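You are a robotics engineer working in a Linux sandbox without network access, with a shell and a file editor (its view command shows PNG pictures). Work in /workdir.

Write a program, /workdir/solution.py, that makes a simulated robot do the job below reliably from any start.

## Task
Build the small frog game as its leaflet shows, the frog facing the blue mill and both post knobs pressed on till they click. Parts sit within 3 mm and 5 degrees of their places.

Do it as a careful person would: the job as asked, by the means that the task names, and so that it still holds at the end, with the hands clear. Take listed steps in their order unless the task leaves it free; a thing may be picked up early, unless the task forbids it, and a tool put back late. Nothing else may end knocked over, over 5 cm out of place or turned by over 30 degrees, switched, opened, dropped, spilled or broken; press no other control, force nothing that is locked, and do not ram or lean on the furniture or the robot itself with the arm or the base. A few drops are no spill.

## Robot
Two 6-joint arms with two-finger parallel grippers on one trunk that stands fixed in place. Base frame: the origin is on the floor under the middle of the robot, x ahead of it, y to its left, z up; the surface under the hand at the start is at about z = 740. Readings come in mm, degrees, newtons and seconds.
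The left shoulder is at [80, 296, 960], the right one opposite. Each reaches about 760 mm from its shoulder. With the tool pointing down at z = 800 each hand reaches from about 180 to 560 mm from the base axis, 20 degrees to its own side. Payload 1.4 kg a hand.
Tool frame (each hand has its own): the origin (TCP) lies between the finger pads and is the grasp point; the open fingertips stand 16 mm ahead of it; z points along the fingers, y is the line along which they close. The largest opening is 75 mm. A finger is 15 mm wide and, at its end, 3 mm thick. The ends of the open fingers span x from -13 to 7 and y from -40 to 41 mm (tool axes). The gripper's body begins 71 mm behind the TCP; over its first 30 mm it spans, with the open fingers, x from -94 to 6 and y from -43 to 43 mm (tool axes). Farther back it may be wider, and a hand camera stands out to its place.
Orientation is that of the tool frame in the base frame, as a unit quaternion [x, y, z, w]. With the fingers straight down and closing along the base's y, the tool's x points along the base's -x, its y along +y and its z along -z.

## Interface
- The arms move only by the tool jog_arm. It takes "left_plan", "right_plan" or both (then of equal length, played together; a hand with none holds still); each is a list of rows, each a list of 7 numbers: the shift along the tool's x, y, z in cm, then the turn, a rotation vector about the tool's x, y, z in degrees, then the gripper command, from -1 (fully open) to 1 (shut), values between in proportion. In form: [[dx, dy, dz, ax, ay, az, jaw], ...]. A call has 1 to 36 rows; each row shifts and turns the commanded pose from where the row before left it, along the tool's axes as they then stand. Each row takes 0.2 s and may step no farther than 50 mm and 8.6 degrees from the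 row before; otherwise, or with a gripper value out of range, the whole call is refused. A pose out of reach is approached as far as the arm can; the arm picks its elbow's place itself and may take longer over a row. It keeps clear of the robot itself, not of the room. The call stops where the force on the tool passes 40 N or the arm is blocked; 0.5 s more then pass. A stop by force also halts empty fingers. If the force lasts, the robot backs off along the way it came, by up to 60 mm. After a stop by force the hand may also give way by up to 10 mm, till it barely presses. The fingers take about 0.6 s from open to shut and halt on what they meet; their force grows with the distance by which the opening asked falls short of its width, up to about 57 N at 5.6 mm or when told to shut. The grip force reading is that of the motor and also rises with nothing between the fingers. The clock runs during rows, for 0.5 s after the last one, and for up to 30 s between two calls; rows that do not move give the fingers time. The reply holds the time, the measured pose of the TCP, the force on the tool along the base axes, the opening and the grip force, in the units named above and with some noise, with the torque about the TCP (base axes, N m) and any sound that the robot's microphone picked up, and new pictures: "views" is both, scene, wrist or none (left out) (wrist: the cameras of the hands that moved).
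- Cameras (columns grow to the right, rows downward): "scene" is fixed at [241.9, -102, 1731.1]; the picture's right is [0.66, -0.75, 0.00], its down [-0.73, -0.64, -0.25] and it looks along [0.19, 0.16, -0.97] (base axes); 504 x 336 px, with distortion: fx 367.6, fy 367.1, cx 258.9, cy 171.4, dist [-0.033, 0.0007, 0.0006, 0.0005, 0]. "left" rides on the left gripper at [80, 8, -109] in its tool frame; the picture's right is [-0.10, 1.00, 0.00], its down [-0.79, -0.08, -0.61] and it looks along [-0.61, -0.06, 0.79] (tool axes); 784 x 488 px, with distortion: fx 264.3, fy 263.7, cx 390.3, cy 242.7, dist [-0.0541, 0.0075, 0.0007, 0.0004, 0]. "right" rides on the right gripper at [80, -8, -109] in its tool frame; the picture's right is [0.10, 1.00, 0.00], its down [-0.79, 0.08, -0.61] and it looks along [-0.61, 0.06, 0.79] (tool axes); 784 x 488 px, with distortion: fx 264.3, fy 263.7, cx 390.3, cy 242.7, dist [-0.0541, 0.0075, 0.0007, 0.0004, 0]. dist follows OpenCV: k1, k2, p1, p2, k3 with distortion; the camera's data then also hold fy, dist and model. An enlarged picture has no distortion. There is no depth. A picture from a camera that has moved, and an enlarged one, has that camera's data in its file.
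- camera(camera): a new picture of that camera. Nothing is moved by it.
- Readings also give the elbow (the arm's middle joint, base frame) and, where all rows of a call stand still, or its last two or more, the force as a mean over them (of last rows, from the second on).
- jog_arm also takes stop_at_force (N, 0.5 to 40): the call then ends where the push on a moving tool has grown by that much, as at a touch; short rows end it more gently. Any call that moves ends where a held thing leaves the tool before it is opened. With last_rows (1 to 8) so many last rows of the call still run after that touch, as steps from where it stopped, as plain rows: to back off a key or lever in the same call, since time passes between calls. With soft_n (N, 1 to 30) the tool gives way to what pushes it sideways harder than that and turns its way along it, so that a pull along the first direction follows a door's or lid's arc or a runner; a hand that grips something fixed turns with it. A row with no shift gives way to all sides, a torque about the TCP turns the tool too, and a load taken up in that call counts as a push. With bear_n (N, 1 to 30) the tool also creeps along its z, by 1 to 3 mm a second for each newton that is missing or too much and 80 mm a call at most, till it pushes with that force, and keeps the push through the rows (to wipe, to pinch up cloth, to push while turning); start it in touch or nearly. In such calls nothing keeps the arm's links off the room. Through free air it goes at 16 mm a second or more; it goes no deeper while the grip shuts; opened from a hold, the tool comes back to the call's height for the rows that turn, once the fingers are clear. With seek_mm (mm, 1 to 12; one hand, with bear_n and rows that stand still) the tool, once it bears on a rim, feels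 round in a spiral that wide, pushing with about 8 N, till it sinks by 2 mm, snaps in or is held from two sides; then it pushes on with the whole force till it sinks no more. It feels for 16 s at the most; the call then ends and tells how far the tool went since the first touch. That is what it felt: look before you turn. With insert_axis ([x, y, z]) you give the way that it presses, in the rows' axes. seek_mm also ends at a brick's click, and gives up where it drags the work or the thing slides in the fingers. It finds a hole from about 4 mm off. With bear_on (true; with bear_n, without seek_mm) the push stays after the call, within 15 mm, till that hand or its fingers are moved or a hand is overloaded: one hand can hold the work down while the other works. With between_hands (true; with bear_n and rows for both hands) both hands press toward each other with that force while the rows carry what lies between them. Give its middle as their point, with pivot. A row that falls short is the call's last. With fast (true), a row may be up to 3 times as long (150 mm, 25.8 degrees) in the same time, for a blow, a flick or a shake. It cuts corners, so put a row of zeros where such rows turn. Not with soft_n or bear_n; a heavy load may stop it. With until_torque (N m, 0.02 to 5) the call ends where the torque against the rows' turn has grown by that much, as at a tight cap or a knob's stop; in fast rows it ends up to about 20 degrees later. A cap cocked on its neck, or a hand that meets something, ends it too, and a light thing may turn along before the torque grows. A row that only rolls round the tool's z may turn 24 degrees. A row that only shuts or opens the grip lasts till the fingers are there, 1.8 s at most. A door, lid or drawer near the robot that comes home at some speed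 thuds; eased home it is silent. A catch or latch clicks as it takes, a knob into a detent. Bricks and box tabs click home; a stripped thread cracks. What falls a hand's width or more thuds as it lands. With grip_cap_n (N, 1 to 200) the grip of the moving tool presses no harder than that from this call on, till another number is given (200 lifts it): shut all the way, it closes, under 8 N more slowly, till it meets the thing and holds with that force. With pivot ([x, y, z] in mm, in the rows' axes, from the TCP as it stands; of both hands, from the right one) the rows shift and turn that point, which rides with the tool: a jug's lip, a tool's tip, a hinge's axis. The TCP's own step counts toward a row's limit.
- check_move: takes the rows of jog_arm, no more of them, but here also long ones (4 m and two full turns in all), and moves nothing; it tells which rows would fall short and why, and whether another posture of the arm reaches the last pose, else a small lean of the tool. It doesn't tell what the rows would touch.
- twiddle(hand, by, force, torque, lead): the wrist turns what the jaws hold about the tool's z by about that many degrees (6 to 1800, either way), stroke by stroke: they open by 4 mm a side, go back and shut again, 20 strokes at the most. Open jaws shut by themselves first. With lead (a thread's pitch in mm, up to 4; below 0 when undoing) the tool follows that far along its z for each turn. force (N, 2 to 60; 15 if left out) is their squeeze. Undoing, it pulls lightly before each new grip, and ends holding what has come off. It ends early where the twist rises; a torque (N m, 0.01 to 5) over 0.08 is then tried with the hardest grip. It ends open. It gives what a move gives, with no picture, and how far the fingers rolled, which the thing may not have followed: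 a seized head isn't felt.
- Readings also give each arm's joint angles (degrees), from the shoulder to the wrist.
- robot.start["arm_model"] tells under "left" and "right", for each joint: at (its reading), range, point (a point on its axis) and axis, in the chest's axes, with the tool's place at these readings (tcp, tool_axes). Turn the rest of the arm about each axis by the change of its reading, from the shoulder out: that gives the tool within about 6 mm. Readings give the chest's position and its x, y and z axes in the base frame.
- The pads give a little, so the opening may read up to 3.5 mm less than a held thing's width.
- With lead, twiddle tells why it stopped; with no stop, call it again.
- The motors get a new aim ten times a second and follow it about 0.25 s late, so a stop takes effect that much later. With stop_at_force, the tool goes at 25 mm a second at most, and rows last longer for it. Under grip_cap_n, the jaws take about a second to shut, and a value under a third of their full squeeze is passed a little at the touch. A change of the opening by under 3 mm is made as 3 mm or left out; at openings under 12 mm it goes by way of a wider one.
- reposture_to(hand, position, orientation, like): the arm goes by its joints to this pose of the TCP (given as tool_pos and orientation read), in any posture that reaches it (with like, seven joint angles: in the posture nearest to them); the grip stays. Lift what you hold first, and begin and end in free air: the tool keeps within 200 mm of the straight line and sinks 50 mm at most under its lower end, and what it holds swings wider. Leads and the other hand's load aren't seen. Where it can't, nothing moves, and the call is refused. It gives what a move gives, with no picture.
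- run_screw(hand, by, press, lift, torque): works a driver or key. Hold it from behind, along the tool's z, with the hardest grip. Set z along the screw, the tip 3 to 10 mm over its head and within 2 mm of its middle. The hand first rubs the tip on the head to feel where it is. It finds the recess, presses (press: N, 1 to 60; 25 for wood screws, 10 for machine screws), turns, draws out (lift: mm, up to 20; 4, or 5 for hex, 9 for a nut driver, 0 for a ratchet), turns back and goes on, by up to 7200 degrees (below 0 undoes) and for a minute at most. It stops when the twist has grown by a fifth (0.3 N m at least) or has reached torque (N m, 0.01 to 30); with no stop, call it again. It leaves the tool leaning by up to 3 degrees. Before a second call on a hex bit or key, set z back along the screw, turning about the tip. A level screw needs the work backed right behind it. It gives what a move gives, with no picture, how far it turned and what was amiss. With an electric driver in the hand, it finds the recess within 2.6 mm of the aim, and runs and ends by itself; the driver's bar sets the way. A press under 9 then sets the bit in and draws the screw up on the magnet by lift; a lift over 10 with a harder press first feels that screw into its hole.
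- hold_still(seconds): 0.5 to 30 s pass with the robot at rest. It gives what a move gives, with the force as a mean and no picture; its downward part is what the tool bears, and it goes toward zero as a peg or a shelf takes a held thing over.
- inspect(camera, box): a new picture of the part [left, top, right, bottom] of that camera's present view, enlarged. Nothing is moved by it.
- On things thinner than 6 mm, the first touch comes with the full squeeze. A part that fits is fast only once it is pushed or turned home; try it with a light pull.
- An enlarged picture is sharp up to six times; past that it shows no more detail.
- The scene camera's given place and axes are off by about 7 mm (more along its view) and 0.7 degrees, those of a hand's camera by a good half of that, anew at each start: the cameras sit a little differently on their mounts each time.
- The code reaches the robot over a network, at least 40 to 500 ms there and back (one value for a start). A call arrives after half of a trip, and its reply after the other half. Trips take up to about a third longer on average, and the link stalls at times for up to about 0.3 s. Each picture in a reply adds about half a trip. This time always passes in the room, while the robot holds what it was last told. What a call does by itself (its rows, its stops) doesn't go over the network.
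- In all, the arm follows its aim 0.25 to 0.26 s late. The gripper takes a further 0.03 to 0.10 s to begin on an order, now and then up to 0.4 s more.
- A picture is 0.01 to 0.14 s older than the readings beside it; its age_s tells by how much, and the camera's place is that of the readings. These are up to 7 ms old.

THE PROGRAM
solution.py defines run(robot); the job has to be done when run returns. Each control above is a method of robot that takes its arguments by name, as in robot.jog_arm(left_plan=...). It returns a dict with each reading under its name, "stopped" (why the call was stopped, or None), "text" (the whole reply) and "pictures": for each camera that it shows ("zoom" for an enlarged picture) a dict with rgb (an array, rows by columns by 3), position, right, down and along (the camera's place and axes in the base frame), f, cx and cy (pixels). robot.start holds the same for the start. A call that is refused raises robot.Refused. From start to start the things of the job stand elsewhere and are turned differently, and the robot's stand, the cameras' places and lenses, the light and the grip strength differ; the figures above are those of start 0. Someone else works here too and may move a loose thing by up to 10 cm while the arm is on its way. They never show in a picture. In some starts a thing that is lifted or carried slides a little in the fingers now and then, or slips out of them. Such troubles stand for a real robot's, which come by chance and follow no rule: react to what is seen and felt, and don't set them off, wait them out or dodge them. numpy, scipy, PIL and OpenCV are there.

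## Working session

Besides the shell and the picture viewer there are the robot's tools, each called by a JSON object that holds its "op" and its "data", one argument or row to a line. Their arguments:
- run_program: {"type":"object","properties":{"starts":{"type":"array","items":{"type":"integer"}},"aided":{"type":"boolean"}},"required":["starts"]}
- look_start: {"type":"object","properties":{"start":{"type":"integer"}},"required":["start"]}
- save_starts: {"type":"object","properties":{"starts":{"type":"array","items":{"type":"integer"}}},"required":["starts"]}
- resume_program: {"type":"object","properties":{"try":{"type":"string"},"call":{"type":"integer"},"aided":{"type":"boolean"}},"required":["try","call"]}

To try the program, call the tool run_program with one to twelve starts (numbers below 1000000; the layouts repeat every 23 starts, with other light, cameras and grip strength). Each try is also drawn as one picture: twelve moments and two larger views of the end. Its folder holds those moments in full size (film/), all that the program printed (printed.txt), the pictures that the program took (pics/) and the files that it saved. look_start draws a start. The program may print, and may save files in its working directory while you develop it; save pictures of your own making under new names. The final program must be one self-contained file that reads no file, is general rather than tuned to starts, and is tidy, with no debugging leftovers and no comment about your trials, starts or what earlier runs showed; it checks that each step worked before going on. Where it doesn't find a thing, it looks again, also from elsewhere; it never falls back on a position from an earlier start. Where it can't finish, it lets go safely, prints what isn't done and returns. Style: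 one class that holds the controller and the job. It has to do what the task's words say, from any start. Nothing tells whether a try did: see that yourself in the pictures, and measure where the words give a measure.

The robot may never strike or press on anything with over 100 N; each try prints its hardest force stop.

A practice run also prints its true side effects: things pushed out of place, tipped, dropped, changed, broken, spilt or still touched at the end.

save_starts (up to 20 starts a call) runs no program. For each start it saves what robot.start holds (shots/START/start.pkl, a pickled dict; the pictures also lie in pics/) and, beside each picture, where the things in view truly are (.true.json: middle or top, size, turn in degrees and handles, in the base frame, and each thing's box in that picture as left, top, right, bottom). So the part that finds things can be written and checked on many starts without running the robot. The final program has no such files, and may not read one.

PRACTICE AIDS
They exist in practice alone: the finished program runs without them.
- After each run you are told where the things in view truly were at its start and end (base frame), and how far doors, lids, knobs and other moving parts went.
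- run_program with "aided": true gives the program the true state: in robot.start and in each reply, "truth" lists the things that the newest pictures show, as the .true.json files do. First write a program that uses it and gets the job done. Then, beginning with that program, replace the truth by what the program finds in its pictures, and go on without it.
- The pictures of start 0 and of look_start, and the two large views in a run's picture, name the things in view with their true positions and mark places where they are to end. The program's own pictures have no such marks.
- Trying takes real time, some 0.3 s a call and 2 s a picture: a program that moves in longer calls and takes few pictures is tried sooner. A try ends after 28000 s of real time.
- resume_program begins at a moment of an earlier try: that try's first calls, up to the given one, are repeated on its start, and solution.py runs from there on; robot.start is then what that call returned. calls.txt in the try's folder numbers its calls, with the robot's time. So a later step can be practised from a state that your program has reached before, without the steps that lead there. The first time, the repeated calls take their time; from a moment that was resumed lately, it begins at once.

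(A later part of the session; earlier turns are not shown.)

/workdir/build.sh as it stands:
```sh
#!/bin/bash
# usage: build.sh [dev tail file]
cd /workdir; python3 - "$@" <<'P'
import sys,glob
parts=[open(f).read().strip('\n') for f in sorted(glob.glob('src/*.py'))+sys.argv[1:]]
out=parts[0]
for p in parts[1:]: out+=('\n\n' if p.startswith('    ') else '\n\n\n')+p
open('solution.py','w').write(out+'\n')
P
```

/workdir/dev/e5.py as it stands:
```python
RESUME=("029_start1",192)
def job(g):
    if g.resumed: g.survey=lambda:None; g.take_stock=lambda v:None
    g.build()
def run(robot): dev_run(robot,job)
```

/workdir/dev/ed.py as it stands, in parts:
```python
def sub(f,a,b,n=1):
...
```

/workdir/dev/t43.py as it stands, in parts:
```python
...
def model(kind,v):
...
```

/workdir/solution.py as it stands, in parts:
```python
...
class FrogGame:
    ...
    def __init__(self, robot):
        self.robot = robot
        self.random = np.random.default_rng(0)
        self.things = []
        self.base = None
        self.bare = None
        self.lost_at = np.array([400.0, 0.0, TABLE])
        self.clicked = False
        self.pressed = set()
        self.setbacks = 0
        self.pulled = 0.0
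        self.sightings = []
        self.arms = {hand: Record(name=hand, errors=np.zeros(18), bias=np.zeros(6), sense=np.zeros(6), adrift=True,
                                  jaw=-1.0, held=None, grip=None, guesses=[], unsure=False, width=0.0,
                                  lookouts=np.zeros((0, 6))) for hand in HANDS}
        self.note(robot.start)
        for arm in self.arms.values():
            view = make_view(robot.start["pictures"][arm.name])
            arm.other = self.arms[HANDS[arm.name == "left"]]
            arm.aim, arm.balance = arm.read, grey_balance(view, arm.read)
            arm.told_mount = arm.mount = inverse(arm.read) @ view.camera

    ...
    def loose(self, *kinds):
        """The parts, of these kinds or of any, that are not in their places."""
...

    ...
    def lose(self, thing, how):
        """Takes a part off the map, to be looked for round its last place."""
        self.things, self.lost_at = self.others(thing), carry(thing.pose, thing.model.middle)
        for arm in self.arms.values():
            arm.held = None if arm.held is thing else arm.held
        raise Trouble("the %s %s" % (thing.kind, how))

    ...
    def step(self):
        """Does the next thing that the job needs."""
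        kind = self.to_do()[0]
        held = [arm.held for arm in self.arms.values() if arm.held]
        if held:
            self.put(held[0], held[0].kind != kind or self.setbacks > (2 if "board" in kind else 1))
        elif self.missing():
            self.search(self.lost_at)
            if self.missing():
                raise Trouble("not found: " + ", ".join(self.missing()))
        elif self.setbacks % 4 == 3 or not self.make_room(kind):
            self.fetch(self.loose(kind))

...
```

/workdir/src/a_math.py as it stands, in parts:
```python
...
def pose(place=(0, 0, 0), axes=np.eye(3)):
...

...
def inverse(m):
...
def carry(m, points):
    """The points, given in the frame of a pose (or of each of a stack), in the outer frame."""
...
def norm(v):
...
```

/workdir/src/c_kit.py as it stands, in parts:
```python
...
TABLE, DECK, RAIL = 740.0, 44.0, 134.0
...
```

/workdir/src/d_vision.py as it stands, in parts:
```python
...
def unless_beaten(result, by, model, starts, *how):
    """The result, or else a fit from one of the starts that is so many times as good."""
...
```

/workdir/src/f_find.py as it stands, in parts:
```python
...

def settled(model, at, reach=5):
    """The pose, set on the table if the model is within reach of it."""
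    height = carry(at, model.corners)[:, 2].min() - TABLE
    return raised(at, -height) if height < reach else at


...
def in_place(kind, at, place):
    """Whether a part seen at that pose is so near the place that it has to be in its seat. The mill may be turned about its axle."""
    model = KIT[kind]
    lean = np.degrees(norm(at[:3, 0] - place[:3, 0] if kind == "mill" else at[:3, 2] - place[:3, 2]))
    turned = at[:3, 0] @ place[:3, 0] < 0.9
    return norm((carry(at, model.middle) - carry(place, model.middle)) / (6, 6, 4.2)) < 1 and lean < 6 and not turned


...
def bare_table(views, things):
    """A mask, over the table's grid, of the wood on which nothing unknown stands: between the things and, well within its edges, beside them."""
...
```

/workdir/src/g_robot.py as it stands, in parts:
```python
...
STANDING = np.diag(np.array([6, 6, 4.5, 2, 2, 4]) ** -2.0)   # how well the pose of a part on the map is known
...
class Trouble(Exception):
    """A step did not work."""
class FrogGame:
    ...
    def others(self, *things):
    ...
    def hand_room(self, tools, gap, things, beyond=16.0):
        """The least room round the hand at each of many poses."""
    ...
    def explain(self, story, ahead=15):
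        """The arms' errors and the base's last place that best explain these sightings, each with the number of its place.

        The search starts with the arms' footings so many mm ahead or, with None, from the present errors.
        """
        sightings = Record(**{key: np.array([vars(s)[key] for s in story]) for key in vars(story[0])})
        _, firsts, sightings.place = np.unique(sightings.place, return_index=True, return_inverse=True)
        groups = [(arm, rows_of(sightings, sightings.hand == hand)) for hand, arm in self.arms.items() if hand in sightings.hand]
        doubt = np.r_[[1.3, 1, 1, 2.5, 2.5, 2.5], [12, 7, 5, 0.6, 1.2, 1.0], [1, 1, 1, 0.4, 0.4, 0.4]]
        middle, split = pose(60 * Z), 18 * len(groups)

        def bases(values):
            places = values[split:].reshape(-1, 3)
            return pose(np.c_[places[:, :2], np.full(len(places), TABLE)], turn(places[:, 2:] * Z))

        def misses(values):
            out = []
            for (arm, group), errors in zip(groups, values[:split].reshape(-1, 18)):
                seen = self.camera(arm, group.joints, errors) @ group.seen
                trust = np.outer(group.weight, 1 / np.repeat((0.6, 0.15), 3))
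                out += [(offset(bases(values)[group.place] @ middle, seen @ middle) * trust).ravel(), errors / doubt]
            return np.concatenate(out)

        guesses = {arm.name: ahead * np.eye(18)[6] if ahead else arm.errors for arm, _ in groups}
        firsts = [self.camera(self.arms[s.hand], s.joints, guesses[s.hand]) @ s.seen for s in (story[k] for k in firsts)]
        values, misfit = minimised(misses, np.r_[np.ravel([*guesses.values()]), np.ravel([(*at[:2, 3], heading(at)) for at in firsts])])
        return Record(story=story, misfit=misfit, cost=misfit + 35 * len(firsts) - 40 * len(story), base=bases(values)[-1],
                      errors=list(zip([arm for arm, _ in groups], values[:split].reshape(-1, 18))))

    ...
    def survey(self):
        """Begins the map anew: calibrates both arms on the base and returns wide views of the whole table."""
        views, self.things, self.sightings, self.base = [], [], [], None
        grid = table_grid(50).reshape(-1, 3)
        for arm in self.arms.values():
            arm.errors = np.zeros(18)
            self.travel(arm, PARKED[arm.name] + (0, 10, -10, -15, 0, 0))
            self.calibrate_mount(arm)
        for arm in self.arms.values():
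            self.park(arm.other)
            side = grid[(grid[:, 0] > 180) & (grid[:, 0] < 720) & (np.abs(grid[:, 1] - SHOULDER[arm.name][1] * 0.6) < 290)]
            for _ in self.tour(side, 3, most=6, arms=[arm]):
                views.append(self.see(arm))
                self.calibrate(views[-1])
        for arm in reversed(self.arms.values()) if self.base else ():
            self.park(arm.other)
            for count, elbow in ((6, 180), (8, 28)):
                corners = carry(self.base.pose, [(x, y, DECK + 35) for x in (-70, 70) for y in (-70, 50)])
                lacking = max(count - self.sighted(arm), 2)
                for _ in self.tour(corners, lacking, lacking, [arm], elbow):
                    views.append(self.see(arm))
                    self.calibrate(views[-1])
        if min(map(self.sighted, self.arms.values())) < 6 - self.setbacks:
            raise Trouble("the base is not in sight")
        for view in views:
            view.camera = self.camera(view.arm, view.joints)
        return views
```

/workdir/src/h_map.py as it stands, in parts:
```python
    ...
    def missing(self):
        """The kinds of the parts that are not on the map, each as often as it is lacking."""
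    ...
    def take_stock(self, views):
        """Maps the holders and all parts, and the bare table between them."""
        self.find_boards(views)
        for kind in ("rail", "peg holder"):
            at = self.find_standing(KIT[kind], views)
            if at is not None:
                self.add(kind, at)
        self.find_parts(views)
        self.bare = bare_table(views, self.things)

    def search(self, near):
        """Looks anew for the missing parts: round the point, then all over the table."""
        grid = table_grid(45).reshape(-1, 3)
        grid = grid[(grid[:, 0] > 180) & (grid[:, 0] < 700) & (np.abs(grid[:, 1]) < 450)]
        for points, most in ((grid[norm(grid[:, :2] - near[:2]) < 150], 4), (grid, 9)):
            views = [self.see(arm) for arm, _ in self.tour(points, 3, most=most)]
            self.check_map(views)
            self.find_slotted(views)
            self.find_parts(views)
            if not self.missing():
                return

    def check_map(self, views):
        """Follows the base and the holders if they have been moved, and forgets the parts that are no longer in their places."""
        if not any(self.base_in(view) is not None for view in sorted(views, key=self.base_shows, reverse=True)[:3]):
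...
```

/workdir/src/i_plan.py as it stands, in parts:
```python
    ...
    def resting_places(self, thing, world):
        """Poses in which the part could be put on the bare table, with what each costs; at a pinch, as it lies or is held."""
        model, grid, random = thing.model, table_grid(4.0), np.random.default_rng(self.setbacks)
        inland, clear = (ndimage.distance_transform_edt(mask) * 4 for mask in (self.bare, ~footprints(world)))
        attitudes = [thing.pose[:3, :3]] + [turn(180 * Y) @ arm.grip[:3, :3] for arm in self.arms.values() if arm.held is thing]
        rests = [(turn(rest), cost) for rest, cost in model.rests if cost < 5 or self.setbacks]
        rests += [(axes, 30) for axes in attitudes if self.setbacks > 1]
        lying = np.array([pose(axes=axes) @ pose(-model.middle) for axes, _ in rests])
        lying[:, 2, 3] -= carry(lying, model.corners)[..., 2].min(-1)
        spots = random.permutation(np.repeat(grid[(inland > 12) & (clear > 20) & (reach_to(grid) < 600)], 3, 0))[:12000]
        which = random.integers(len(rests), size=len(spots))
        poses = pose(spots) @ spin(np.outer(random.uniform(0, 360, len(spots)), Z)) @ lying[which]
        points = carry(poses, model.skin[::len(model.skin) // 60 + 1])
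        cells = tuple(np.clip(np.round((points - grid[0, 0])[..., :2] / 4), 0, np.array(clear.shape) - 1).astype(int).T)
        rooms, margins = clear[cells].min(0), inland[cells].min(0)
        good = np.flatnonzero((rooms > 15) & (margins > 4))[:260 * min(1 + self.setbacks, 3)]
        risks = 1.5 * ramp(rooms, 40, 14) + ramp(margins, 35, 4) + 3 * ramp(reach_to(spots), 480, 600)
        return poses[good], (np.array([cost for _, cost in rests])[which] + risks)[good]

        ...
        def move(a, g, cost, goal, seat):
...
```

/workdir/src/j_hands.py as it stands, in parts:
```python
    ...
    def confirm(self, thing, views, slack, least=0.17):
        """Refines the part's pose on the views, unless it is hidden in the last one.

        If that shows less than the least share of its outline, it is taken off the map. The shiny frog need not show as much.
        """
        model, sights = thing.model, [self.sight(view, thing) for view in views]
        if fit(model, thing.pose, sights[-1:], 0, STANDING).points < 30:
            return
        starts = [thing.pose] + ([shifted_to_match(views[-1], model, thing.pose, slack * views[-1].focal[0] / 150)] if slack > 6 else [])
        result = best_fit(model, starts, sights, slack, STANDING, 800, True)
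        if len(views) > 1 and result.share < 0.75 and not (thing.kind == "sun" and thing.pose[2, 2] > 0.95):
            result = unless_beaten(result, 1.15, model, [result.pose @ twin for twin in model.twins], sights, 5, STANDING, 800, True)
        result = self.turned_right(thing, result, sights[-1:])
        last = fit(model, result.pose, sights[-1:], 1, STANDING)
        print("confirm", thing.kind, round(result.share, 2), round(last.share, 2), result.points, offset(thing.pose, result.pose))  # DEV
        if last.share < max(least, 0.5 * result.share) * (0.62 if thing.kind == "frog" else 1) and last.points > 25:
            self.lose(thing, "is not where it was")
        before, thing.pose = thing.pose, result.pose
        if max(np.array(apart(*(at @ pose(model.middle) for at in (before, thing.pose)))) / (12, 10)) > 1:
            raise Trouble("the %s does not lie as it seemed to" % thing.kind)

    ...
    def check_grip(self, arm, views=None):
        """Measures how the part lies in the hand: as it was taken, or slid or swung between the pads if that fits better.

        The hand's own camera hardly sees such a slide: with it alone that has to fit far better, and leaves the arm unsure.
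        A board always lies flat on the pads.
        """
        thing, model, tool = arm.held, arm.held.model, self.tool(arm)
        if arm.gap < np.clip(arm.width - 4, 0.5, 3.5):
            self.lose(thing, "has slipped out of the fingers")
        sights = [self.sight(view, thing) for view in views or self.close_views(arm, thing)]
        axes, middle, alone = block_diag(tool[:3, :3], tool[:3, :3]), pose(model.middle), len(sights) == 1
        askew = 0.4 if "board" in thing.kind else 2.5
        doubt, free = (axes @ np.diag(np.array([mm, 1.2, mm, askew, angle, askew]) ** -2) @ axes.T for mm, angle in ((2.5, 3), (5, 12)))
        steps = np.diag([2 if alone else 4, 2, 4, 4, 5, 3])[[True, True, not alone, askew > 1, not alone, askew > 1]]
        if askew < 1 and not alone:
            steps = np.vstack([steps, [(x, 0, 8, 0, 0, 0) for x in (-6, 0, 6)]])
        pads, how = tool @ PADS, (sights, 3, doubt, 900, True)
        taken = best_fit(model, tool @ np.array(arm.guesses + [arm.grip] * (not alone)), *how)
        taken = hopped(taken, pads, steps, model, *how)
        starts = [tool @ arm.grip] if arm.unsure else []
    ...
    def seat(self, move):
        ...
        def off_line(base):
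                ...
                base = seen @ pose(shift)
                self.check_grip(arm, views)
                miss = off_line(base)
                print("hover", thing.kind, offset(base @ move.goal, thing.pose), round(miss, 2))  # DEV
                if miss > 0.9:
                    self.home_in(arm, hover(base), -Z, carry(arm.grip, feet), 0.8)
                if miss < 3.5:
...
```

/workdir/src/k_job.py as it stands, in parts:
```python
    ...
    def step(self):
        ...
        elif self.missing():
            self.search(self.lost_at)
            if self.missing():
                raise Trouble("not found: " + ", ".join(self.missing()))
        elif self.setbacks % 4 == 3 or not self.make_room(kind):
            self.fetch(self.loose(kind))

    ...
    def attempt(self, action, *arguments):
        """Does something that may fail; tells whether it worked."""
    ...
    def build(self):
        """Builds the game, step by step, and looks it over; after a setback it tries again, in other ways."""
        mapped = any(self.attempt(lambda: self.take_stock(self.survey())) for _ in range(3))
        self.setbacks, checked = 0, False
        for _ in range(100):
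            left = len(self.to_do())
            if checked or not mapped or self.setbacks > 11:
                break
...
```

```bash
cd /workdir && export OMP_NUM_THREADS=1 && python3 - <<'E'
exec(open('/workdir/dev/ed.py').read())
sub('j','''            result = unless_beaten(result, 1.15, model, [result.pose @ twin for twin in model.twins], sights, 5, STANDING, 800, True)''',
'''            twins = [result.pose @ twin for twin in model.twins if bottom(model, result.pose @ twin) > min(bottom(model, result.pose), TABLE + 2) - 4]
            result = unless_beaten(result, 1.15, model, twins, sights, 5, STANDING, 800, True)''')
sub('f','''def settled(model, at, reach=5):''','''def bottom(model, at):
    """The height of the model's lowest point at that pose."""
    return carry(at, model.corners)[..., 2].min(-1)


def settled(model, at, reach=5):''')
sub('f','height = carry(at, model.corners)[:, 2].min() - TABLE','height = bottom(model, at) - TABLE')
sub('i','lying[:, 2, 3] -= carry(lying, model.corners)[..., 2].min(-1)','lying[:, 2, 3] -= bottom(model, lying)')
sub('j','''        askew = 0.4 if "board" in thing.kind else 2.5
''','''        askew = 0.4 if "board" in thing.kind or thing.kind == "sun" and arm.gap < 10 else 2.5
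''')
sub('j','''        if askew < 1 and not alone:
            steps''','''        if "board" in thing.kind and not alone:
            steps''')
sub('j','A board always lies flat on the pads.','A board\'s faces and the sun\'s always lie flat on the pads.')
sub('j','''                self.check_grip(arm, views)
                miss = off_line(base)
''','''                self.check_grip(arm, views)
                if self.hand_room(self.base.pose @ move.goal @ inverse(arm.grip)[None], arm.width, self.others(thing))[0] < -3:
                    raise Trouble("the %s has shifted in the fingers" % thing.kind)
                miss = off_line(base)
''')
sub('f','''    turned = at[:3, 0] @ place[:3, 0] < 0.9
''','''    turned = np.degrees(norm(at[:3, 0] - place[:3, 0])) > (4.2 if kind == "sun" else 25)
''')
sub('h','''        self.bare = bare_table(views, self.things)
''','''        self.bare = bare_table(views, self.things)
        if self.missing():
            self.search(self.lost_at)
''')
sub('h','''            if not self.missing():
                return

    def check_map''','''            if not self.missing():
                return
        raise Trouble("not found: " + ", ".join(self.missing()))

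    def check_map''')
sub('k','''            self.search(self.lost_at)
            if self.missing():
                raise Trouble("not found: " + ", ".join(self.missing()))
''','''            self.search(self.lost_at)
''')
sub('k','''        mapped = any(self.attempt(lambda: self.take_stock(self.survey())) for _ in range(3))
        self.setbacks, checked = 0, False''','''        while self.setbacks < 3 and not self.attempt(lambda: self.take_stock(self.survey())):
            self.attempt(self.back_off)
        self.setbacks, checked = 0, False''')
sub('k','if checked or not mapped or self.setbacks > 11:','if checked or self.bare is None or self.setbacks > 11:')
sub('g','views, self.things, self.sightings, self.base = [], [], [], None','views, self.things, self.sightings, self.base, self.bare = [], [], [], None, None')
E
sleep 240; paste /tmp/a.txt /tmp/b.txt
```

```text
161 31 000000000000000000 0 [4.9 5.1] 10 	161 30 000000000111111111 0 [5.4 5.4] 22 moved at 9/18
162 36 000000000000000000 0 [ 2.9 -5.8] 14 	162 35 000000000111111111 0 [ 3.4 -6.5] 34 moved at 9/18
163 30 0000000000000000 0 [-2.4 -1.5] 13 	163 29 0000000000000011 0 [-2.  -1.9] 21 moved at 14/16
165 26 000000000000000000 0 [0.1 0.2] 13 	165 25 000000001111111111 0 [2.  0.1] 24 moved at 8/18
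166 40 000000000000000000 0 [-2.2  5.9] 14 	166 40 000000000000000111 0 [-2.1  5.2] 25 moved at 15/18
167 21 000000000000000000 0 [-0.3  1.1] 10 	167 19 000000000000011111 0 [2.3 3.8] 26 moved at 13/18
168 17 00000000000000000 0 [4.5 3.1] 10 	168 18 00111111111111111 0 [4.7 3. ] 22 moved at 2/17
169 26 000000000000000000 0 [-12.9  -4.1] 12 	169 26 000000001111111111 0 [-7.9  2. ] 27 moved at 8/18
170 37 000000000000000000 0 [3.1 0.9] 12 	170 36 011111111111111111 0 [3.8 0.3] 29 moved at 1/18
171 31 000000000000000000 0 [ 1.3 -1.8] 12 	171 29 000000000000011111 0 [ 1.7 -3.7] 27 moved at 13/18
173 26 000000000000000000 0 [1.3 4.9] 11 	173 26 001111111111111111 0 [1.6 4.8] 23 moved at 2/18
180 27 0000000000000000000 0 [-5.5 -0.3] 12 	180 27 0000000000000011111 0 [-6.1 -1.5] 27 moved at 14/19
182 17 00000000000000000 0 [ 0.  -0.1] 14 	182 17 00000001111111111 0 [0.1 0.1] 26 moved at 7/17
202 41 000000000000000000 0 [0.2 0.3] 16 	202 41 000000000111111111 0 [ 0.4 -0.3] 31 moved at 9/18
178 19 00000111111111111111 0 [ 1. -3.] 34 	178 19 00000111111111122222 0 [ 0.6 -2.9] 52 moved at 15/20
164 22 000001222222222222 0 [2.7 2.3] 38 	164 21 000001222222222233 0 [3.5 2.9] 54 moved at 16/18
172 22 000000000000000000 0 [-4.   0.7] 9 	172 22 000000001111111111 0 [-4.2  0.9] 19 moved at 8/18
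177 23 000000000000000000 0 [-2.   3.6] 12 	177 23 000000000001111111 0 [-2.1  3.7] 31 moved at 11/18
179 24 0000000000000000000 0 [ 1.2 -3.6] 13 	179 24 0000000000011111111 0 [-6.4  8. ] 79 moved at 11/19
181 26 00000000000000000 0 [-10.9   8. ] 10 	181 22 00000000011111111 0 [-3.1 15.4] 22 moved at 9/17
183 50 000000000000000000 0 [0.4 0.3] 99 	183 20 00111111111111111 1 [ 3.7 -9.3] 21 moved at 2/18
```

```bash
cd /workdir && export OMP_NUM_THREADS=1 && python3 - <<'E'
exec(open('/workdir/dev/ed.py').read())
sub('g','misfit + 35 * len(firsts) - 40 * len(story)','misfit + 22 * len(firsts) - 27 * len(story)')
sub('g','''        self.clicked = False
        self.pressed''','''        self.vain_searches = 0
        self.clicked = False
        self.pressed''')
sub('h','''        self.things, self.lost_at = self.others(thing), carry(thing.pose, thing.model.middle)
''','''        self.things, self.lost_at, self.vain_searches = self.others(thing), carry(thing.pose, thing.model.middle), 0
''')
sub('h','''        raise Trouble("not found: "''','''        self.vain_searches += 1
        raise Trouble("not found: "''')
sub('k','''        """Does the next thing that the job needs."""''','''        """Does the next thing that the job needs. A later part that cannot be found is looked for again when its turn comes."""''')
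sub('k','elif self.missing():','elif self.missing() and self.vain_searches < 2 or not self.loose(kind):')
E
./build.sh dev/hooks.py dev/e5.py && python3 -m pyflakes solution.py 2>&1 | head
```

```text
python3.13: No module named pyflakes
```

{"op": "run_program", "data": {
  "starts": [186,192,195,197,198,199,200,204]
}}

```text
start 186: the program ran to its end; ended at 1111 s after 554 calls; force stops 0; side effects: none; picture: runs/049_start186/film.png
truly, at the start (base frame, mm): small frog game base middle [399.0, 40.0, 818.0], turned -90.0 degrees; brass frog middle [382.0, -233.0, 759.0], turned 20.0 degrees; blue mill middle [531.0, -266.0, 753.0], turned -105.0 degrees; yellow bridge middle [217.0, -116.0, 760.0], turned -101.0 degrees; sloping side board middle [415.0, 202.0, 785.0], turned -5.0 degrees; yellow bridge middle [461.0, -224.0, 760.0], turned 45.0 degrees; sloping side board middle [418.0, 240.0, 785.0], turned -5.0 degrees; lettered back board middle [421.0, 278.0, 794.0], turned -5.0 degrees; top rail middle [259.0, 16.0, 746.0], turned -91.0 degrees; yellow sun middle [453.0, -105.0, 757.0], turned -83.0 degrees; post knob middle [468.0, 330.0, 753.0], turned 112.0 degrees; post knob middle [232.0, 175.0, 753.0], turned -18.0 degrees; peg holder middle [365.0, -160.0, 752.0], turned -90.0 degrees; board holder middle [418.0, 240.0, 754.0], turned -5.0 degrees; frog game leaflet middle [710.0, -3.0, 873.0], turned -93.0 degrees
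truly, at the end (base frame, mm): small frog game base middle [399.0, 39.0, 818.0], turned -90.0 degrees; brass frog middle [424.0, 39.0, 797.0], turned -91.0 degrees; blue mill middle [350.0, 40.0, 807.0], turned 90.0 degrees; yellow bridge middle [350.0, 97.0, 794.0], turned -91.0 degrees; sloping side board middle [400.0, -60.0, 820.0], turned 0.0 degrees; yellow bridge middle [349.0, -19.0, 794.0], turned 89.0 degrees; sloping side board middle [399.0, 138.0, 820.0], turned 0.0 degrees; lettered back board middle [483.0, 38.0, 829.0], turned -90.0 degrees; top rail middle [483.0, 38.0, 881.0], turned -90.0 degrees; yellow sun middle [484.0, 38.0, 903.0], turned -90.0 degrees; post knob middle [484.0, 138.0, 901.0], turned 143.0 degrees; post knob middle [483.0, -60.0, 901.0], turned 140.0 degrees; board holder middle [418.0, 241.0, 754.0], turned -5.0 degrees; peg holder middle [365.0, -160.0, 752.0], turned -90.0 degrees; piston wing nut middle [380.0, 570.0, 751.0], turned -90.0 degrees; scrap tray middle [500.0, 570.0, 753.0], turned -90.0 degrees
The game is built.
end call 554 t=1111 cpu=385
wall 1857 mem 391

start 192: the program ran to its end; ended at 1366 s after 589 calls; force stops 0; side effects: none; picture: runs/049_start192/film.png
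truly, at the start (base frame, mm): small frog game base middle [467.0, -70.0, 818.0], turned -95.0 degrees; brass frog middle [640.0, -317.0, 764.0], turned -178.0 degrees; blue mill middle [658.0, -234.0, 753.0], turned 152.0 degrees; yellow bridge middle [464.0, -333.0, 760.0], turned 1.0 degrees; sloping side board middle [523.0, 125.0, 785.0], turned 6.0 degrees; yellow bridge middle [599.0, -251.0, 760.0], turned -112.0 degrees; sloping side board middle [519.0, 162.0, 785.0], turned 6.0 degrees; lettered back board middle [515.0, 200.0, 794.0], turned 6.0 degrees; top rail middle [323.0, -38.0, 746.0], turned 96.0 degrees; yellow sun middle [482.0, -209.0, 757.0], turned -89.0 degrees; post knob middle [384.0, 246.0, 753.0], turned 125.0 degrees; post knob middle [384.0, 79.0, 753.0], turned 62.0 degrees; brass follower middle [340.0, 500.0, 745.0], turned -90.0 degrees; piston wing nut middle [430.0, 470.0, 751.0], turned -90.0 degrees; peg holder middle [399.0, -264.0, 752.0], turned -91.0 degrees; piston spacer middle [340.0, 600.0, 752.0], turned -90.0 degrees
truly, at the end (base frame, mm): small frog game base middle [467.0, -70.0, 818.0], turned -95.0 degrees; brass frog middle [491.0, -72.0, 797.0], turned -95.0 degrees; blue mill middle [416.0, -66.0, 807.0], turned -95.0 degrees; yellow bridge middle [412.0, -124.0, 794.0], turned 86.0 degrees; sloping side board middle [476.0, 29.0, 820.0], turned -5.0 degrees; yellow bridge middle [422.0, -8.0, 794.0], turned -95.0 degrees; sloping side board middle [458.0, -168.0, 820.0], turned -5.0 degrees; lettered back board middle [551.0, -76.0, 829.0], turned 85.0 degrees; top rail middle [551.0, -77.0, 881.0], turned -95.0 degrees; yellow sun middle [552.0, -77.0, 903.0], turned -95.0 degrees; post knob middle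 [559.0, 22.0, 901.0], turned 158.0 degrees; post knob middle [542.0, -175.0, 901.0], turned 165.0 degrees; peg holder middle [399.0, -264.0, 752.0], turned -91.0 degrees; scrap tray middle [550.0, 470.0, 753.0], turned -90.0 degrees; board holder middle [517.0, 156.0, 754.0], turned 6.0 degrees
Setback: the sun does not lie as it seemed to
The game is built.
end call 589 t=1366 cpu=404
wall 2091 mem 538

start 195: the program ran to its end; ended at 1338 s after 655 calls; force stops 0; side effects: none; picture: runs/049_start195/film.png
truly, at the start (base frame, mm): small frog game base middle [505.0, 20.0, 818.0], turned -90.0 degrees; brass frog middle [504.0, -232.0, 764.0], turned 14.0 degrees; blue mill middle [646.0, -91.0, 753.0], turned -65.0 degrees; yellow bridge middle [432.0, -254.0, 760.0], turned -83.0 degrees; sloping side board middle [552.0, 197.0, 785.0], turned -2.0 degrees; yellow bridge middle [316.0, -121.0, 760.0], turned 106.0 degrees; sloping side board middle [553.0, 235.0, 785.0], turned -2.0 degrees; lettered back board middle [554.0, 273.0, 794.0], turned -2.0 degrees; top rail middle [371.0, 20.0, 746.0], turned -92.0 degrees; yellow sun middle [588.0, -135.0, 752.0], turned 7.0 degrees; post knob middle [324.0, -23.0, 753.0], turned 60.0 degrees; post knob middle [467.0, 341.0, 753.0], turned 172.0 degrees; peg holder middle [465.0, -160.0, 752.0], turned -90.0 degrees; board holder middle [553.0, 235.0, 754.0], turned -2.0 degrees
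truly, at the end (base frame, mm): small frog game base middle [441.0, 20.0, 818.0], turned -93.0 degrees; brass frog middle [466.0, 19.0, 797.0], turned -93.0 degrees; blue mill middle [392.0, 21.0, 807.0], turned 87.0 degrees; yellow bridge middle [389.0, -36.0, 794.0], turned -93.0 degrees; sloping side board middle [446.0, 118.0, 820.0], turned -3.0 degrees; yellow bridge middle [394.0, 79.0, 794.0], turned 87.0 degrees; sloping side board middle [436.0, -79.0, 820.0], turned -2.0 degrees; lettered back board middle [525.0, 15.0, 829.0], turned -93.0 degrees; top rail middle [524.0, 17.0, 881.0], turned -93.0 degrees; yellow sun middle [524.0, 17.0, 903.0], turned 89.0 degrees; post knob middle [521.0, -83.0, 901.0], turned 92.0 degrees; post knob middle [529.0, 115.0, 901.0], turned -173.0 degrees; peg holder middle [465.0, -160.0, 752.0], turned -90.0 degrees; board holder middle [553.0, 235.0, 754.0], turned -2.0 degrees; piston wing nut middle [480.0, 570.0, 751.0], turned -90.0 degrees
Setback: there is nowhere to put the sun
Setback: there is nowhere to put the sun
Setback: the sun is not where it was
The game is built.
end call 655 t=1338 cpu=480
wall 2145 mem 688

start 197: the program ran to its end; ended at 1096 s after 496 calls; force stops 0; side effects: none; picture: runs/049_start197/film.png
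truly, at the start (base frame, mm): small frog game base middle [455.0, 20.0, 818.0], turned -90.0 degrees; brass frog middle [443.0, -230.0, 764.0], turned -100.0 degrees; blue mill middle [602.0, 8.0, 753.0], turned 105.0 degrees; yellow bridge middle [523.0, -189.0, 765.0], turned -107.0 degrees; sloping side board middle [503.0, 172.0, 785.0], turned 5.0 degrees; yellow bridge middle [606.0, -231.0, 760.0], turned -144.0 degrees; sloping side board middle [500.0, 210.0, 785.0], turned 5.0 degrees; lettered back board middle [496.0, 248.0, 794.0], turned 5.0 degrees; top rail middle [310.0, 51.0, 746.0], turned -85.0 degrees; yellow sun middle [354.0, -234.0, 766.0], turned 104.0 degrees; post knob middle [517.0, 324.0, 753.0], turned -25.0 degrees; post knob middle [431.0, 312.0, 753.0], turned 17.0 degrees; peg holder middle [415.0, -145.0, 752.0], turned -90.0 degrees; brass follower middle [340.0, 600.0, 745.0], turned -90.0 degrees; piston wing nut middle [430.0, 570.0, 751.0], turned -90.0 degrees; piston spacer middle [340.0, 700.0, 752.0], turned -90.0 degrees
truly, at the end (base frame, mm): small frog game base middle [455.0, 20.0, 818.0], turned -90.0 degrees; brass frog middle [480.0, 19.0, 797.0], turned -90.0 degrees; blue mill middle [405.0, 20.0, 807.0], turned 90.0 degrees; yellow bridge middle [405.0, -38.0, 794.0], turned -90.0 degrees; sloping side board middle [455.0, -79.0, 820.0], turned 0.0 degrees; yellow bridge middle [405.0, 78.0, 794.0], turned -90.0 degrees; sloping side board middle [455.0, 119.0, 820.0], turned 0.0 degrees; lettered back board middle [539.0, 19.0, 829.0], turned -90.0 degrees; top rail middle [539.0, 19.0, 881.0], turned -90.0 degrees; yellow sun middle [539.0, 19.0, 903.0], turned -90.0 degrees; post knob middle [539.0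, -79.0, 901.0], turned -55.0 degrees; post knob middle [539.0, 119.0, 901.0], turned 177.0 degrees; peg holder middle [415.0, -145.0, 752.0], turned -90.0 degrees; board holder middle [499.0, 211.0, 754.0], turned 4.0 degrees; brass follower middle [340.0, 600.0, 745.0], turned -90.0 degrees; piston wing nut middle [430.0, 570.0, 751.0], turned -90.0 degrees
Setback: no clear way for the left arm
Setback: no clear way for the left arm
Setback: no clear way for the left arm
Setback: the sun is not where it was
The game is built.
end call 496 t=1096 cpu=360
wall 1774 mem 664

start 198: the program ran to its end; ended at 1260 s after 687 calls; force stops 0; side effects: none; picture: runs/049_start198/film.png
truly, at the start (base frame, mm): small frog game base middle [498.0, 0.0, 818.0], turned -89.0 degrees; brass frog middle [367.0, -255.0, 764.0], turned 40.0 degrees; blue mill middle [640.0, -27.0, 753.0], turned 160.0 degrees; yellow bridge middle [509.0, -229.0, 760.0], turned -135.0 degrees; sloping side board middle [500.0, 149.0, 785.0], turned 3.0 degrees; yellow bridge middle [446.0, -240.0, 760.0], turned 167.0 degrees; sloping side board middle [498.0, 187.0, 785.0], turned 3.0 degrees; lettered back board middle [496.0, 225.0, 794.0], turned 3.0 degrees; top rail middle [369.0, 24.0, 746.0], turned 89.0 degrees; yellow sun middle [645.0, -245.0, 766.0], turned 52.0 degrees; post knob middle [476.0, 278.0, 753.0], turned -144.0 degrees; post knob middle [372.0, 178.0, 753.0], turned -57.0 degrees; peg holder middle [465.0, -160.0, 752.0], turned -90.0 degrees; brass follower middle [390.0, 600.0, 745.0], turned -90.0 degrees; piston wing nut middle [480.0, 570.0, 751.0], turned -90.0 degrees; piston spacer middle [390.0, 700.0, 752.0], turned -90.0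 degrees
truly, at the end (base frame, mm): small frog game base middle [428.0, -5.0, 818.0], turned -88.0 degrees; brass frog middle [453.0, -4.0, 797.0], turned -88.0 degrees; blue mill middle [378.0, -6.0, 807.0], turned -88.0 degrees; yellow bridge middle [380.0, -64.0, 794.0], turned -89.0 degrees; sloping side board middle [431.0, -104.0, 820.0], turned 1.0 degrees; yellow bridge middle [376.0, 52.0, 794.0], turned -88.0 degrees; sloping side board middle [426.0, 95.0, 820.0], turned 1.0 degrees; lettered back board middle [512.0, -2.0, 829.0], turned -89.0 degrees; top rail middle [513.0, -3.0, 881.0], turned -88.0 degrees; yellow sun middle [513.0, -3.0, 903.0], turned 91.0 degrees; post knob middle [515.0, -101.0, 901.0], turned 149.0 degrees; post knob middle [509.0, 97.0, 901.0], turned 113.0 degrees; peg holder middle [465.0, -160.0, 752.0], turned -90.0 degrees; board holder middle [498.0, 189.0, 754.0], turned 3.0 degrees; brass follower middle [390.0, 600.0, 745.0], turned -90.0 degrees; piston wing nut middle [480.0, 570.0, 751.0], turned -90.0 degrees
Setback: the mill is not where it was
Setback: the sun does not go into its place
The game is built.
end call 687 t=1260 cpu=420
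wall 2100 mem 308

start 199: the program ran to its end; ended at 1078 s after 542 calls; force stops 0; side effects: none; picture: runs/049_start199/film.png
truly, at the start (base frame, mm): small frog game base middle [450.0, -111.0, 818.0], turned -91.0 degrees; brass frog middle [420.0, -412.0, 764.0], turned 44.0 degrees; blue mill middle [607.0, -211.0, 753.0], turned -131.0 degrees; yellow bridge middle [279.0, -251.0, 763.0], turned 28.0 degrees; sloping side board middle [474.0, 62.0, 785.0], turned -8.0 degrees; yellow bridge middle [578.0, -346.0, 760.0], turned -178.0 degrees; sloping side board middle [479.0, 100.0, 785.0], turned -8.0 degrees; lettered back board middle [484.0, 138.0, 794.0], turned -8.0 degrees; top rail middle [303.0, -148.0, 746.0], turned -78.0 degrees; yellow sun middle [344.0, -389.0, 766.0], turned 167.0 degrees; post knob middle [299.0, 60.0, 753.0], turned -28.0 degrees; post knob middle [366.0, 82.0, 753.0], turned 33.0 degrees; peg holder middle [415.0, -310.0, 752.0], turned -90.0 degrees; board holder middle [479.0, 100.0, 754.0], turned -8.0 degrees; frog game leaflet middle [753.0, -147.0, 873.0], turned -88.0 degrees
truly, at the end (base frame, mm): small frog game base middle [451.0, -111.0, 818.0], turned -91.0 degrees; brass frog middle [475.0, -111.0, 797.0], turned -90.0 degrees; blue mill middle [400.0, -110.0, 807.0], turned -90.0 degrees; yellow bridge middle [401.0, -53.0, 794.0], turned 90.0 degrees; sloping side board middle [452.0, -12.0, 820.0], turned -1.0 degrees; yellow bridge middle [400.0, -169.0, 794.0], turned -91.0 degrees; sloping side board middle [449.0, -210.0, 820.0], turned -1.0 degrees; lettered back board middle [535.0, -112.0, 829.0], turned 89.0 degrees; top rail middle [534.0, -112.0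, 881.0], turned 89.0 degrees; yellow sun middle [534.0, -112.0, 903.0], turned 89.0 degrees; post knob middle [536.0, -13.0, 901.0], turned -117.0 degrees; post knob middle [534.0, -211.0, 901.0], turned 10.0 degrees; peg holder middle [415.0, -310.0, 752.0], turned -90.0 degrees; brass follower middle [340.0, 450.0, 745.0], turned -90.0 degrees; piston wing nut middle [430.0, 420.0, 751.0], turned -90.0 degrees; piston spacer middle [340.0, 550.0, 752.0], turned -90.0 degrees
Setback: the frog is not where it was
The game is built.
end call 542 t=1078 cpu=400
wall 1794 mem 456

start 200: the program ran to its end; ended at 1569 s after 734 calls; force stops 0; side effects: none; picture: runs/049_start200/film.png
truly, at the start (base frame, mm): small frog game base middle [432.0, -98.0, 818.0], turned 176.0 degrees; brass frog middle [407.0, -356.0, 764.0], turned 64.0 degrees; blue mill middle [570.0, -382.0, 753.0], turned -122.0 degrees; yellow bridge middle [216.0, -263.0, 746.0], turned 50.0 degrees; sloping side board middle [457.0, 52.0, 785.0], turned -6.0 degrees; yellow bridge middle [226.0, -323.0, 760.0], turned -161.0 degrees; sloping side board middle [461.0, 90.0, 785.0], turned -6.0 degrees; lettered back board middle [465.0, 128.0, 794.0], turned -6.0 degrees; top rail middle [267.0, -59.0, 746.0], turned -93.0 degrees; yellow sun middle [520.0, -314.0, 766.0], turned -145.0 degrees; post knob middle [261.0, 107.0, 753.0], turned -8.0 degrees; post knob middle [494.0, 202.0, 753.0], turned 58.0 degrees; peg holder middle [365.0, -260.0, 752.0], turned -90.0 degrees; piston wing nut middle [380.0, 470.0, 751.0], turned -90.0 degrees; brass follower middle [290.0, 500.0, 745.0], turned -90.0 degrees; piston spacer middle [290.0, 600.0, 752.0],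 turned -90.0 degrees
truly, at the end (base frame, mm): small frog game base middle [433.0, -98.0, 818.0], turned 176.0 degrees; brass frog middle [431.0, -123.0, 797.0], turned 176.0 degrees; blue mill middle [436.0, -49.0, 807.0], turned -4.0 degrees; yellow bridge middle [494.0, -52.0, 794.0], turned -4.0 degrees; sloping side board middle [334.0, -91.0, 820.0], turned -94.0 degrees; yellow bridge middle [378.0, -44.0, 794.0], turned 176.0 degrees; sloping side board middle [531.0, -105.0, 820.0], turned -94.0 degrees; lettered back board middle [428.0, -182.0, 829.0], turned -4.0 degrees; top rail middle [427.0, -181.0, 881.0], turned 176.0 degrees; yellow sun middle [427.0, -181.0, 903.0], turned 176.0 degrees; post knob middle [328.0, -175.0, 901.0], turned -106.0 degrees; post knob middle [525.0, -189.0, 901.0], turned -148.0 degrees; peg holder middle [365.0, -254.0, 752.0], turned -87.0 degrees; scrap tray middle [500.0, 470.0, 753.0], turned -90.0 degrees; board holder middle [459.0, 87.0, 754.0], turned -7.0 degrees
Setback: the bridge is not where it was
Setback: the knob is not where it was
The game is built.
end call 734 t=1569 cpu=642
wall 2530 mem 526

start 204: the program ran to its end; ended at 1288 s after 608 calls; force stops 0; side effects: none; picture: runs/049_start204/film.png
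truly, at the start (base frame, mm): small frog game base middle [505.0, -80.0, 818.0], turned -90.0 degrees; brass frog middle [421.0, -326.0, 764.0], turned 98.0 degrees; blue mill middle [316.0, -354.0, 753.0], turned -177.0 degrees; yellow bridge middle [374.0, -44.0, 766.0], turned 179.0 degrees; sloping side board middle [451.0, 120.0, 785.0], turned 4.0 degrees; yellow bridge middle [647.0, -138.0, 760.0], turned 79.0 degrees; sloping side board middle [449.0, 158.0, 785.0], turned 4.0 degrees; lettered back board middle [446.0, 195.0, 794.0], turned 4.0 degrees; top rail middle [362.0, -80.0, 746.0], turned -90.0 degrees; yellow sun middle [637.0, -186.0, 766.0], turned -161.0 degrees; post knob middle [335.0, 134.0, 753.0], turned -66.0 degrees; post knob middle [317.0, 17.0, 753.0], turned 57.0 degrees; board holder middle [449.0, 158.0, 754.0], turned 4.0 degrees; peg holder middle [465.0, -260.0, 752.0], turned -90.0 degrees; brass follower middle [390.0, 500.0, 745.0], turned -90.0 degrees; piston wing nut middle [480.0, 470.0, 751.0], turned -90.0 degrees
truly, at the end (base frame, mm): small frog game base middle [470.0, -80.0, 818.0], turned -91.0 degrees; brass frog middle [495.0, -80.0, 797.0], turned -91.0 degrees; blue mill middle [420.0, -79.0, 807.0], turned -91.0 degrees; yellow bridge middle [421.0, -21.0, 794.0], turned -91.0 degrees; sloping side board middle [471.0, 20.0, 820.0], turned -1.0 degrees; yellow bridge middle [419.0, -137.0, 794.0], turned 89.0 degrees; sloping side board middle [469.0, -179.0, 820.0], turned -1.0 degrees; lettered back board middle [554.0, -80.0, 829.0], turned 89.0 degrees; top rail middle [554.0, -81.0, 881.0], turned 89.0 degrees; yellow sun middle [555.0, -80.0, 903.0], turned -91.0 degrees; post knob middle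 [555.0, 18.0, 901.0], turned 26.0 degrees; post knob middle [552.0, -180.0, 901.0], turned -162.0 degrees; brass follower middle [390.0, 500.0, 745.0], turned -90.0 degrees; peg holder middle [465.0, -260.0, 752.0], turned -90.0 degrees; piston wing nut middle [480.0, 470.0, 751.0], turned -90.0 degrees; piston spacer middle [390.0, 600.0, 752.0], turned -90.0 degrees
The game is built.
end call 608 t=1288 cpu=476
wall 2072 mem 413
```

```bash
cd /workdir; grep -B7 -A4 "nowhere\|sun is not" runs/049_start195/notes.txt | grep -v "^down" | cut -c1-170; echo ------; grep -B3 -A2 "no clear\|sun is not" runs/049_start197/notes.txt | cut -c1-150; echo ------; awk '/PICK sun/{p=1} p' runs/049_start198/notes.txt | grep -v "^sits\|^down\|wiggle [47] \|wiggle 10" | cut -c1-170 | head -40
```

```text
== call 563 t=1151 cpu=422 PICK sun right w65 d12 sq0 c17.9 tilt 32 from (576 -118 753 y-173 t92) to (479 -246 743 y4 t59)
confirm sun 0.59 0.6 374 [-1.7  0.6  0.8  0.1 -0.3  0.1]
confirm sun 0.67 0.77 636 [-0.4  0.  -0.8 -0.  -0.1  0. ]
confirm sun 0.65 0.54 883 [ 0.   0.2  0.3 -0.  -0.  -0. ]
gripped sun 64.9 38.1 2.2
  in hand 0.38 293 [ -3.9   1.6  -2.  -19.8  -7.8 -20. ] 1
  -- put, call 579
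Setback: there is nowhere to put the sun
   (call 579)
  -- put, call 579
Setback: there is nowhere to put the sun
   (call 579)
  -- put, call 579
  in hand 0.44 283 [-0.4  0.5  0.3 22.3  6.9 21.7] 1
  lean [0.4 0.6]
confirm sun 0.07 0.08 384 [-1.2 -2.5  1.4 -0.6 -0.  -0.6]
Setback: the sun is not where it was
   (call 593)
  -- search, call 593
spot sun 1.08 [ 530. -262.  747.]
== call 605 t=1248 cpu=460 PICK sun right w40 d12 sq1 c8.8 tilt 11 from (549 -280 746 y46 t91) to 0
------
sits knob True 0.5 475 [ 0.4 -0.4  0.3 -0.2 -0.1  0.1]
== call 408 t=905 cpu=295 PICK sun left w40 d12 sq1 c2.3 tilt 34 from (361 -234 740 y105 t0) to 0
confirm sun 0.84 0.84 350 [-0.2  1.5 -0.7  0.3  0.2 -0. ]
Setback: no clear way for the left arm
   (call 412)
== call 412 t=913 cpu=301 PICK sun left w40 d12 sq1 c2.5 tilt 33 from (361 -233 739 y105 t0) to 0
confirm sun 0.84 0.85 350 [ 0.2  0.   0.2 -0.   0.  -0. ]
Setback: no clear way for the left arm
   (call 416)
== call 416 t=921 cpu=305 PICK sun left w40 d12 sq1 c3.3 tilt 33 from (361 -233 739 y105 t0) to 0
confirm sun 0.86 0.87 341 [ 0.1  0.1 -0.5 -0.   0.  -0. ]
Setback: no clear way for the left arm
   (call 420)
== call 420 t=929 cpu=314 PICK sun left w40 d12 sq1 c4.6 tilt 33 from (361 -233 739 y105 t0) to 0
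confirm sun 0.87 0.88 341 [ 0.1 -0.1  0.1  0.  -0.  -0. ]
confirm sun 0.83 0.8 688 [-0.5 -0.2 -0.  -0.  -0.   0. ]
confirm sun 0.58 0.09 1038 [ 0.3  1.   0.   0.  -0.  -0. ]
Setback: the sun is not where it was
   (call 430)
  -- search, call 430
------
== call 576 t=1074 cpu=363 PICK sun right w40 d9 sq1 c1.7 tilt 28 from (653 -238 740 y-128 t0) to 0
confirm sun 0.82 0.83 342 [-0.3  0.9  0.9 -0.  -0.1 -0.4]
confirm sun 0.81 0.82 689 [ 0.1 -0.3 -0.3 -0.  -0.  -0.1]
confirm sun 0.8 0.8 1037 [-0.  -0.9 -0.6 -0.  -0.  -0. ]
gripped sun 40.0 38.3 0.9
  in hand 0.78 332 [ 0.6  0.7 -0.1  0.2 -0.3 -0.3] 1
  -- put, call 590
  in hand 0.6 333 [ 0.1  0.1 -0.1  0.1  0.5  0. ] 1
  in hand 0.51 348 [ 0.1  0.  -0.2  0.1 -0.1  0.2] 1
hover sun [-0.9 -1.6 10.9 -0.6  0.8 -0.4] 1.87
entered [ 1.1  0.   8.9  0.1 -0.4 -0.1] [3.6, 1.9, 2.7]
  wiggle 13 [ 0.2  0.6  8.  -0.  -0.   0.3] [4.2, 0.7, 2.2] False
watch 0.43 [ 331.7  139.1 1143.5]
  in hand 0.54 503 [ 0.2 -0.1 -0.6 -0.8  0.4  0. ] 2
hover sun [ 0.2 -0.2 17.4  0.7  0.4  0.3] 0.47
entered [ 0.6 -0.2  9.8  0.5 -0.2 -0. ] [4.5, 1.8, 2.9]
  wiggle 13 [-0.8  0.7  7.2  0.2  0.   0.2] [-1.1, -1.3, 0.1] False
  in hand 0.55 500 [-0.   0.  -0.  -0.3  0.   0.1] 2
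hover sun [-0.4 -0.2 21.5  0.8 -0.1  0.1] 0.63
entered [ 1.5 -1.7 11.4  0.2 -0.4 -0.1] [4.3, 1.9, 6.7]
  wiggle 13 [ 0.6  1.7 11.1  0.8 -0.2  0.3] [4.5, 1.3, 4.5] False
  in hand 0.53 494 [ 0.1 -0.  -0.2 -0.2  0.1 -0.1] 2
hover sun [ 4.2 -1.5 21.  -0.   0.4 -0. ] 4.57
  in hand 0.56 499 [ 0.2  0.  -0.3  0.7  0.   0.5] 2
hover sun [-0.5  0.  17.  -0.4 -0.1 -0.9] 0.71
entered [-0.2  0.2  8.2  0.1 -0.1  0.1] [3.1, 1.9, 2.0]
  wiggle 13 [ 0.8 -0.9  7.9  0.6 -0.  -0. ] [0.3, 0.3, 0.8] False
Setback: the sun does not go into its place
   (call 642)
  -- put, call 642
  in hand 0.55 349 [-0.3  0.1  0.2  0.  -0.2  0. ] 1
watch 0.43 [ 331.7  139.1 1143.5]
  in hand 0.54 494 [-0.  -0.   0.  -0.7  0.5 -0.1] 2
hover sun [ 1.4  0.5 21.6  0.8  0.5  0.7] 1.66
entered [ 0.3 -0.5  9.4 -0.  -0.2 -0.1] [0.5, 0.9, 3.7]
lowered [ 0.2 -1.   0.9  0.1  0.  -0.2] [7.1, 3.9, 3.5]
The game is built.
end call 687 t=1260 cpu=420
wall 2100 mem 308
```

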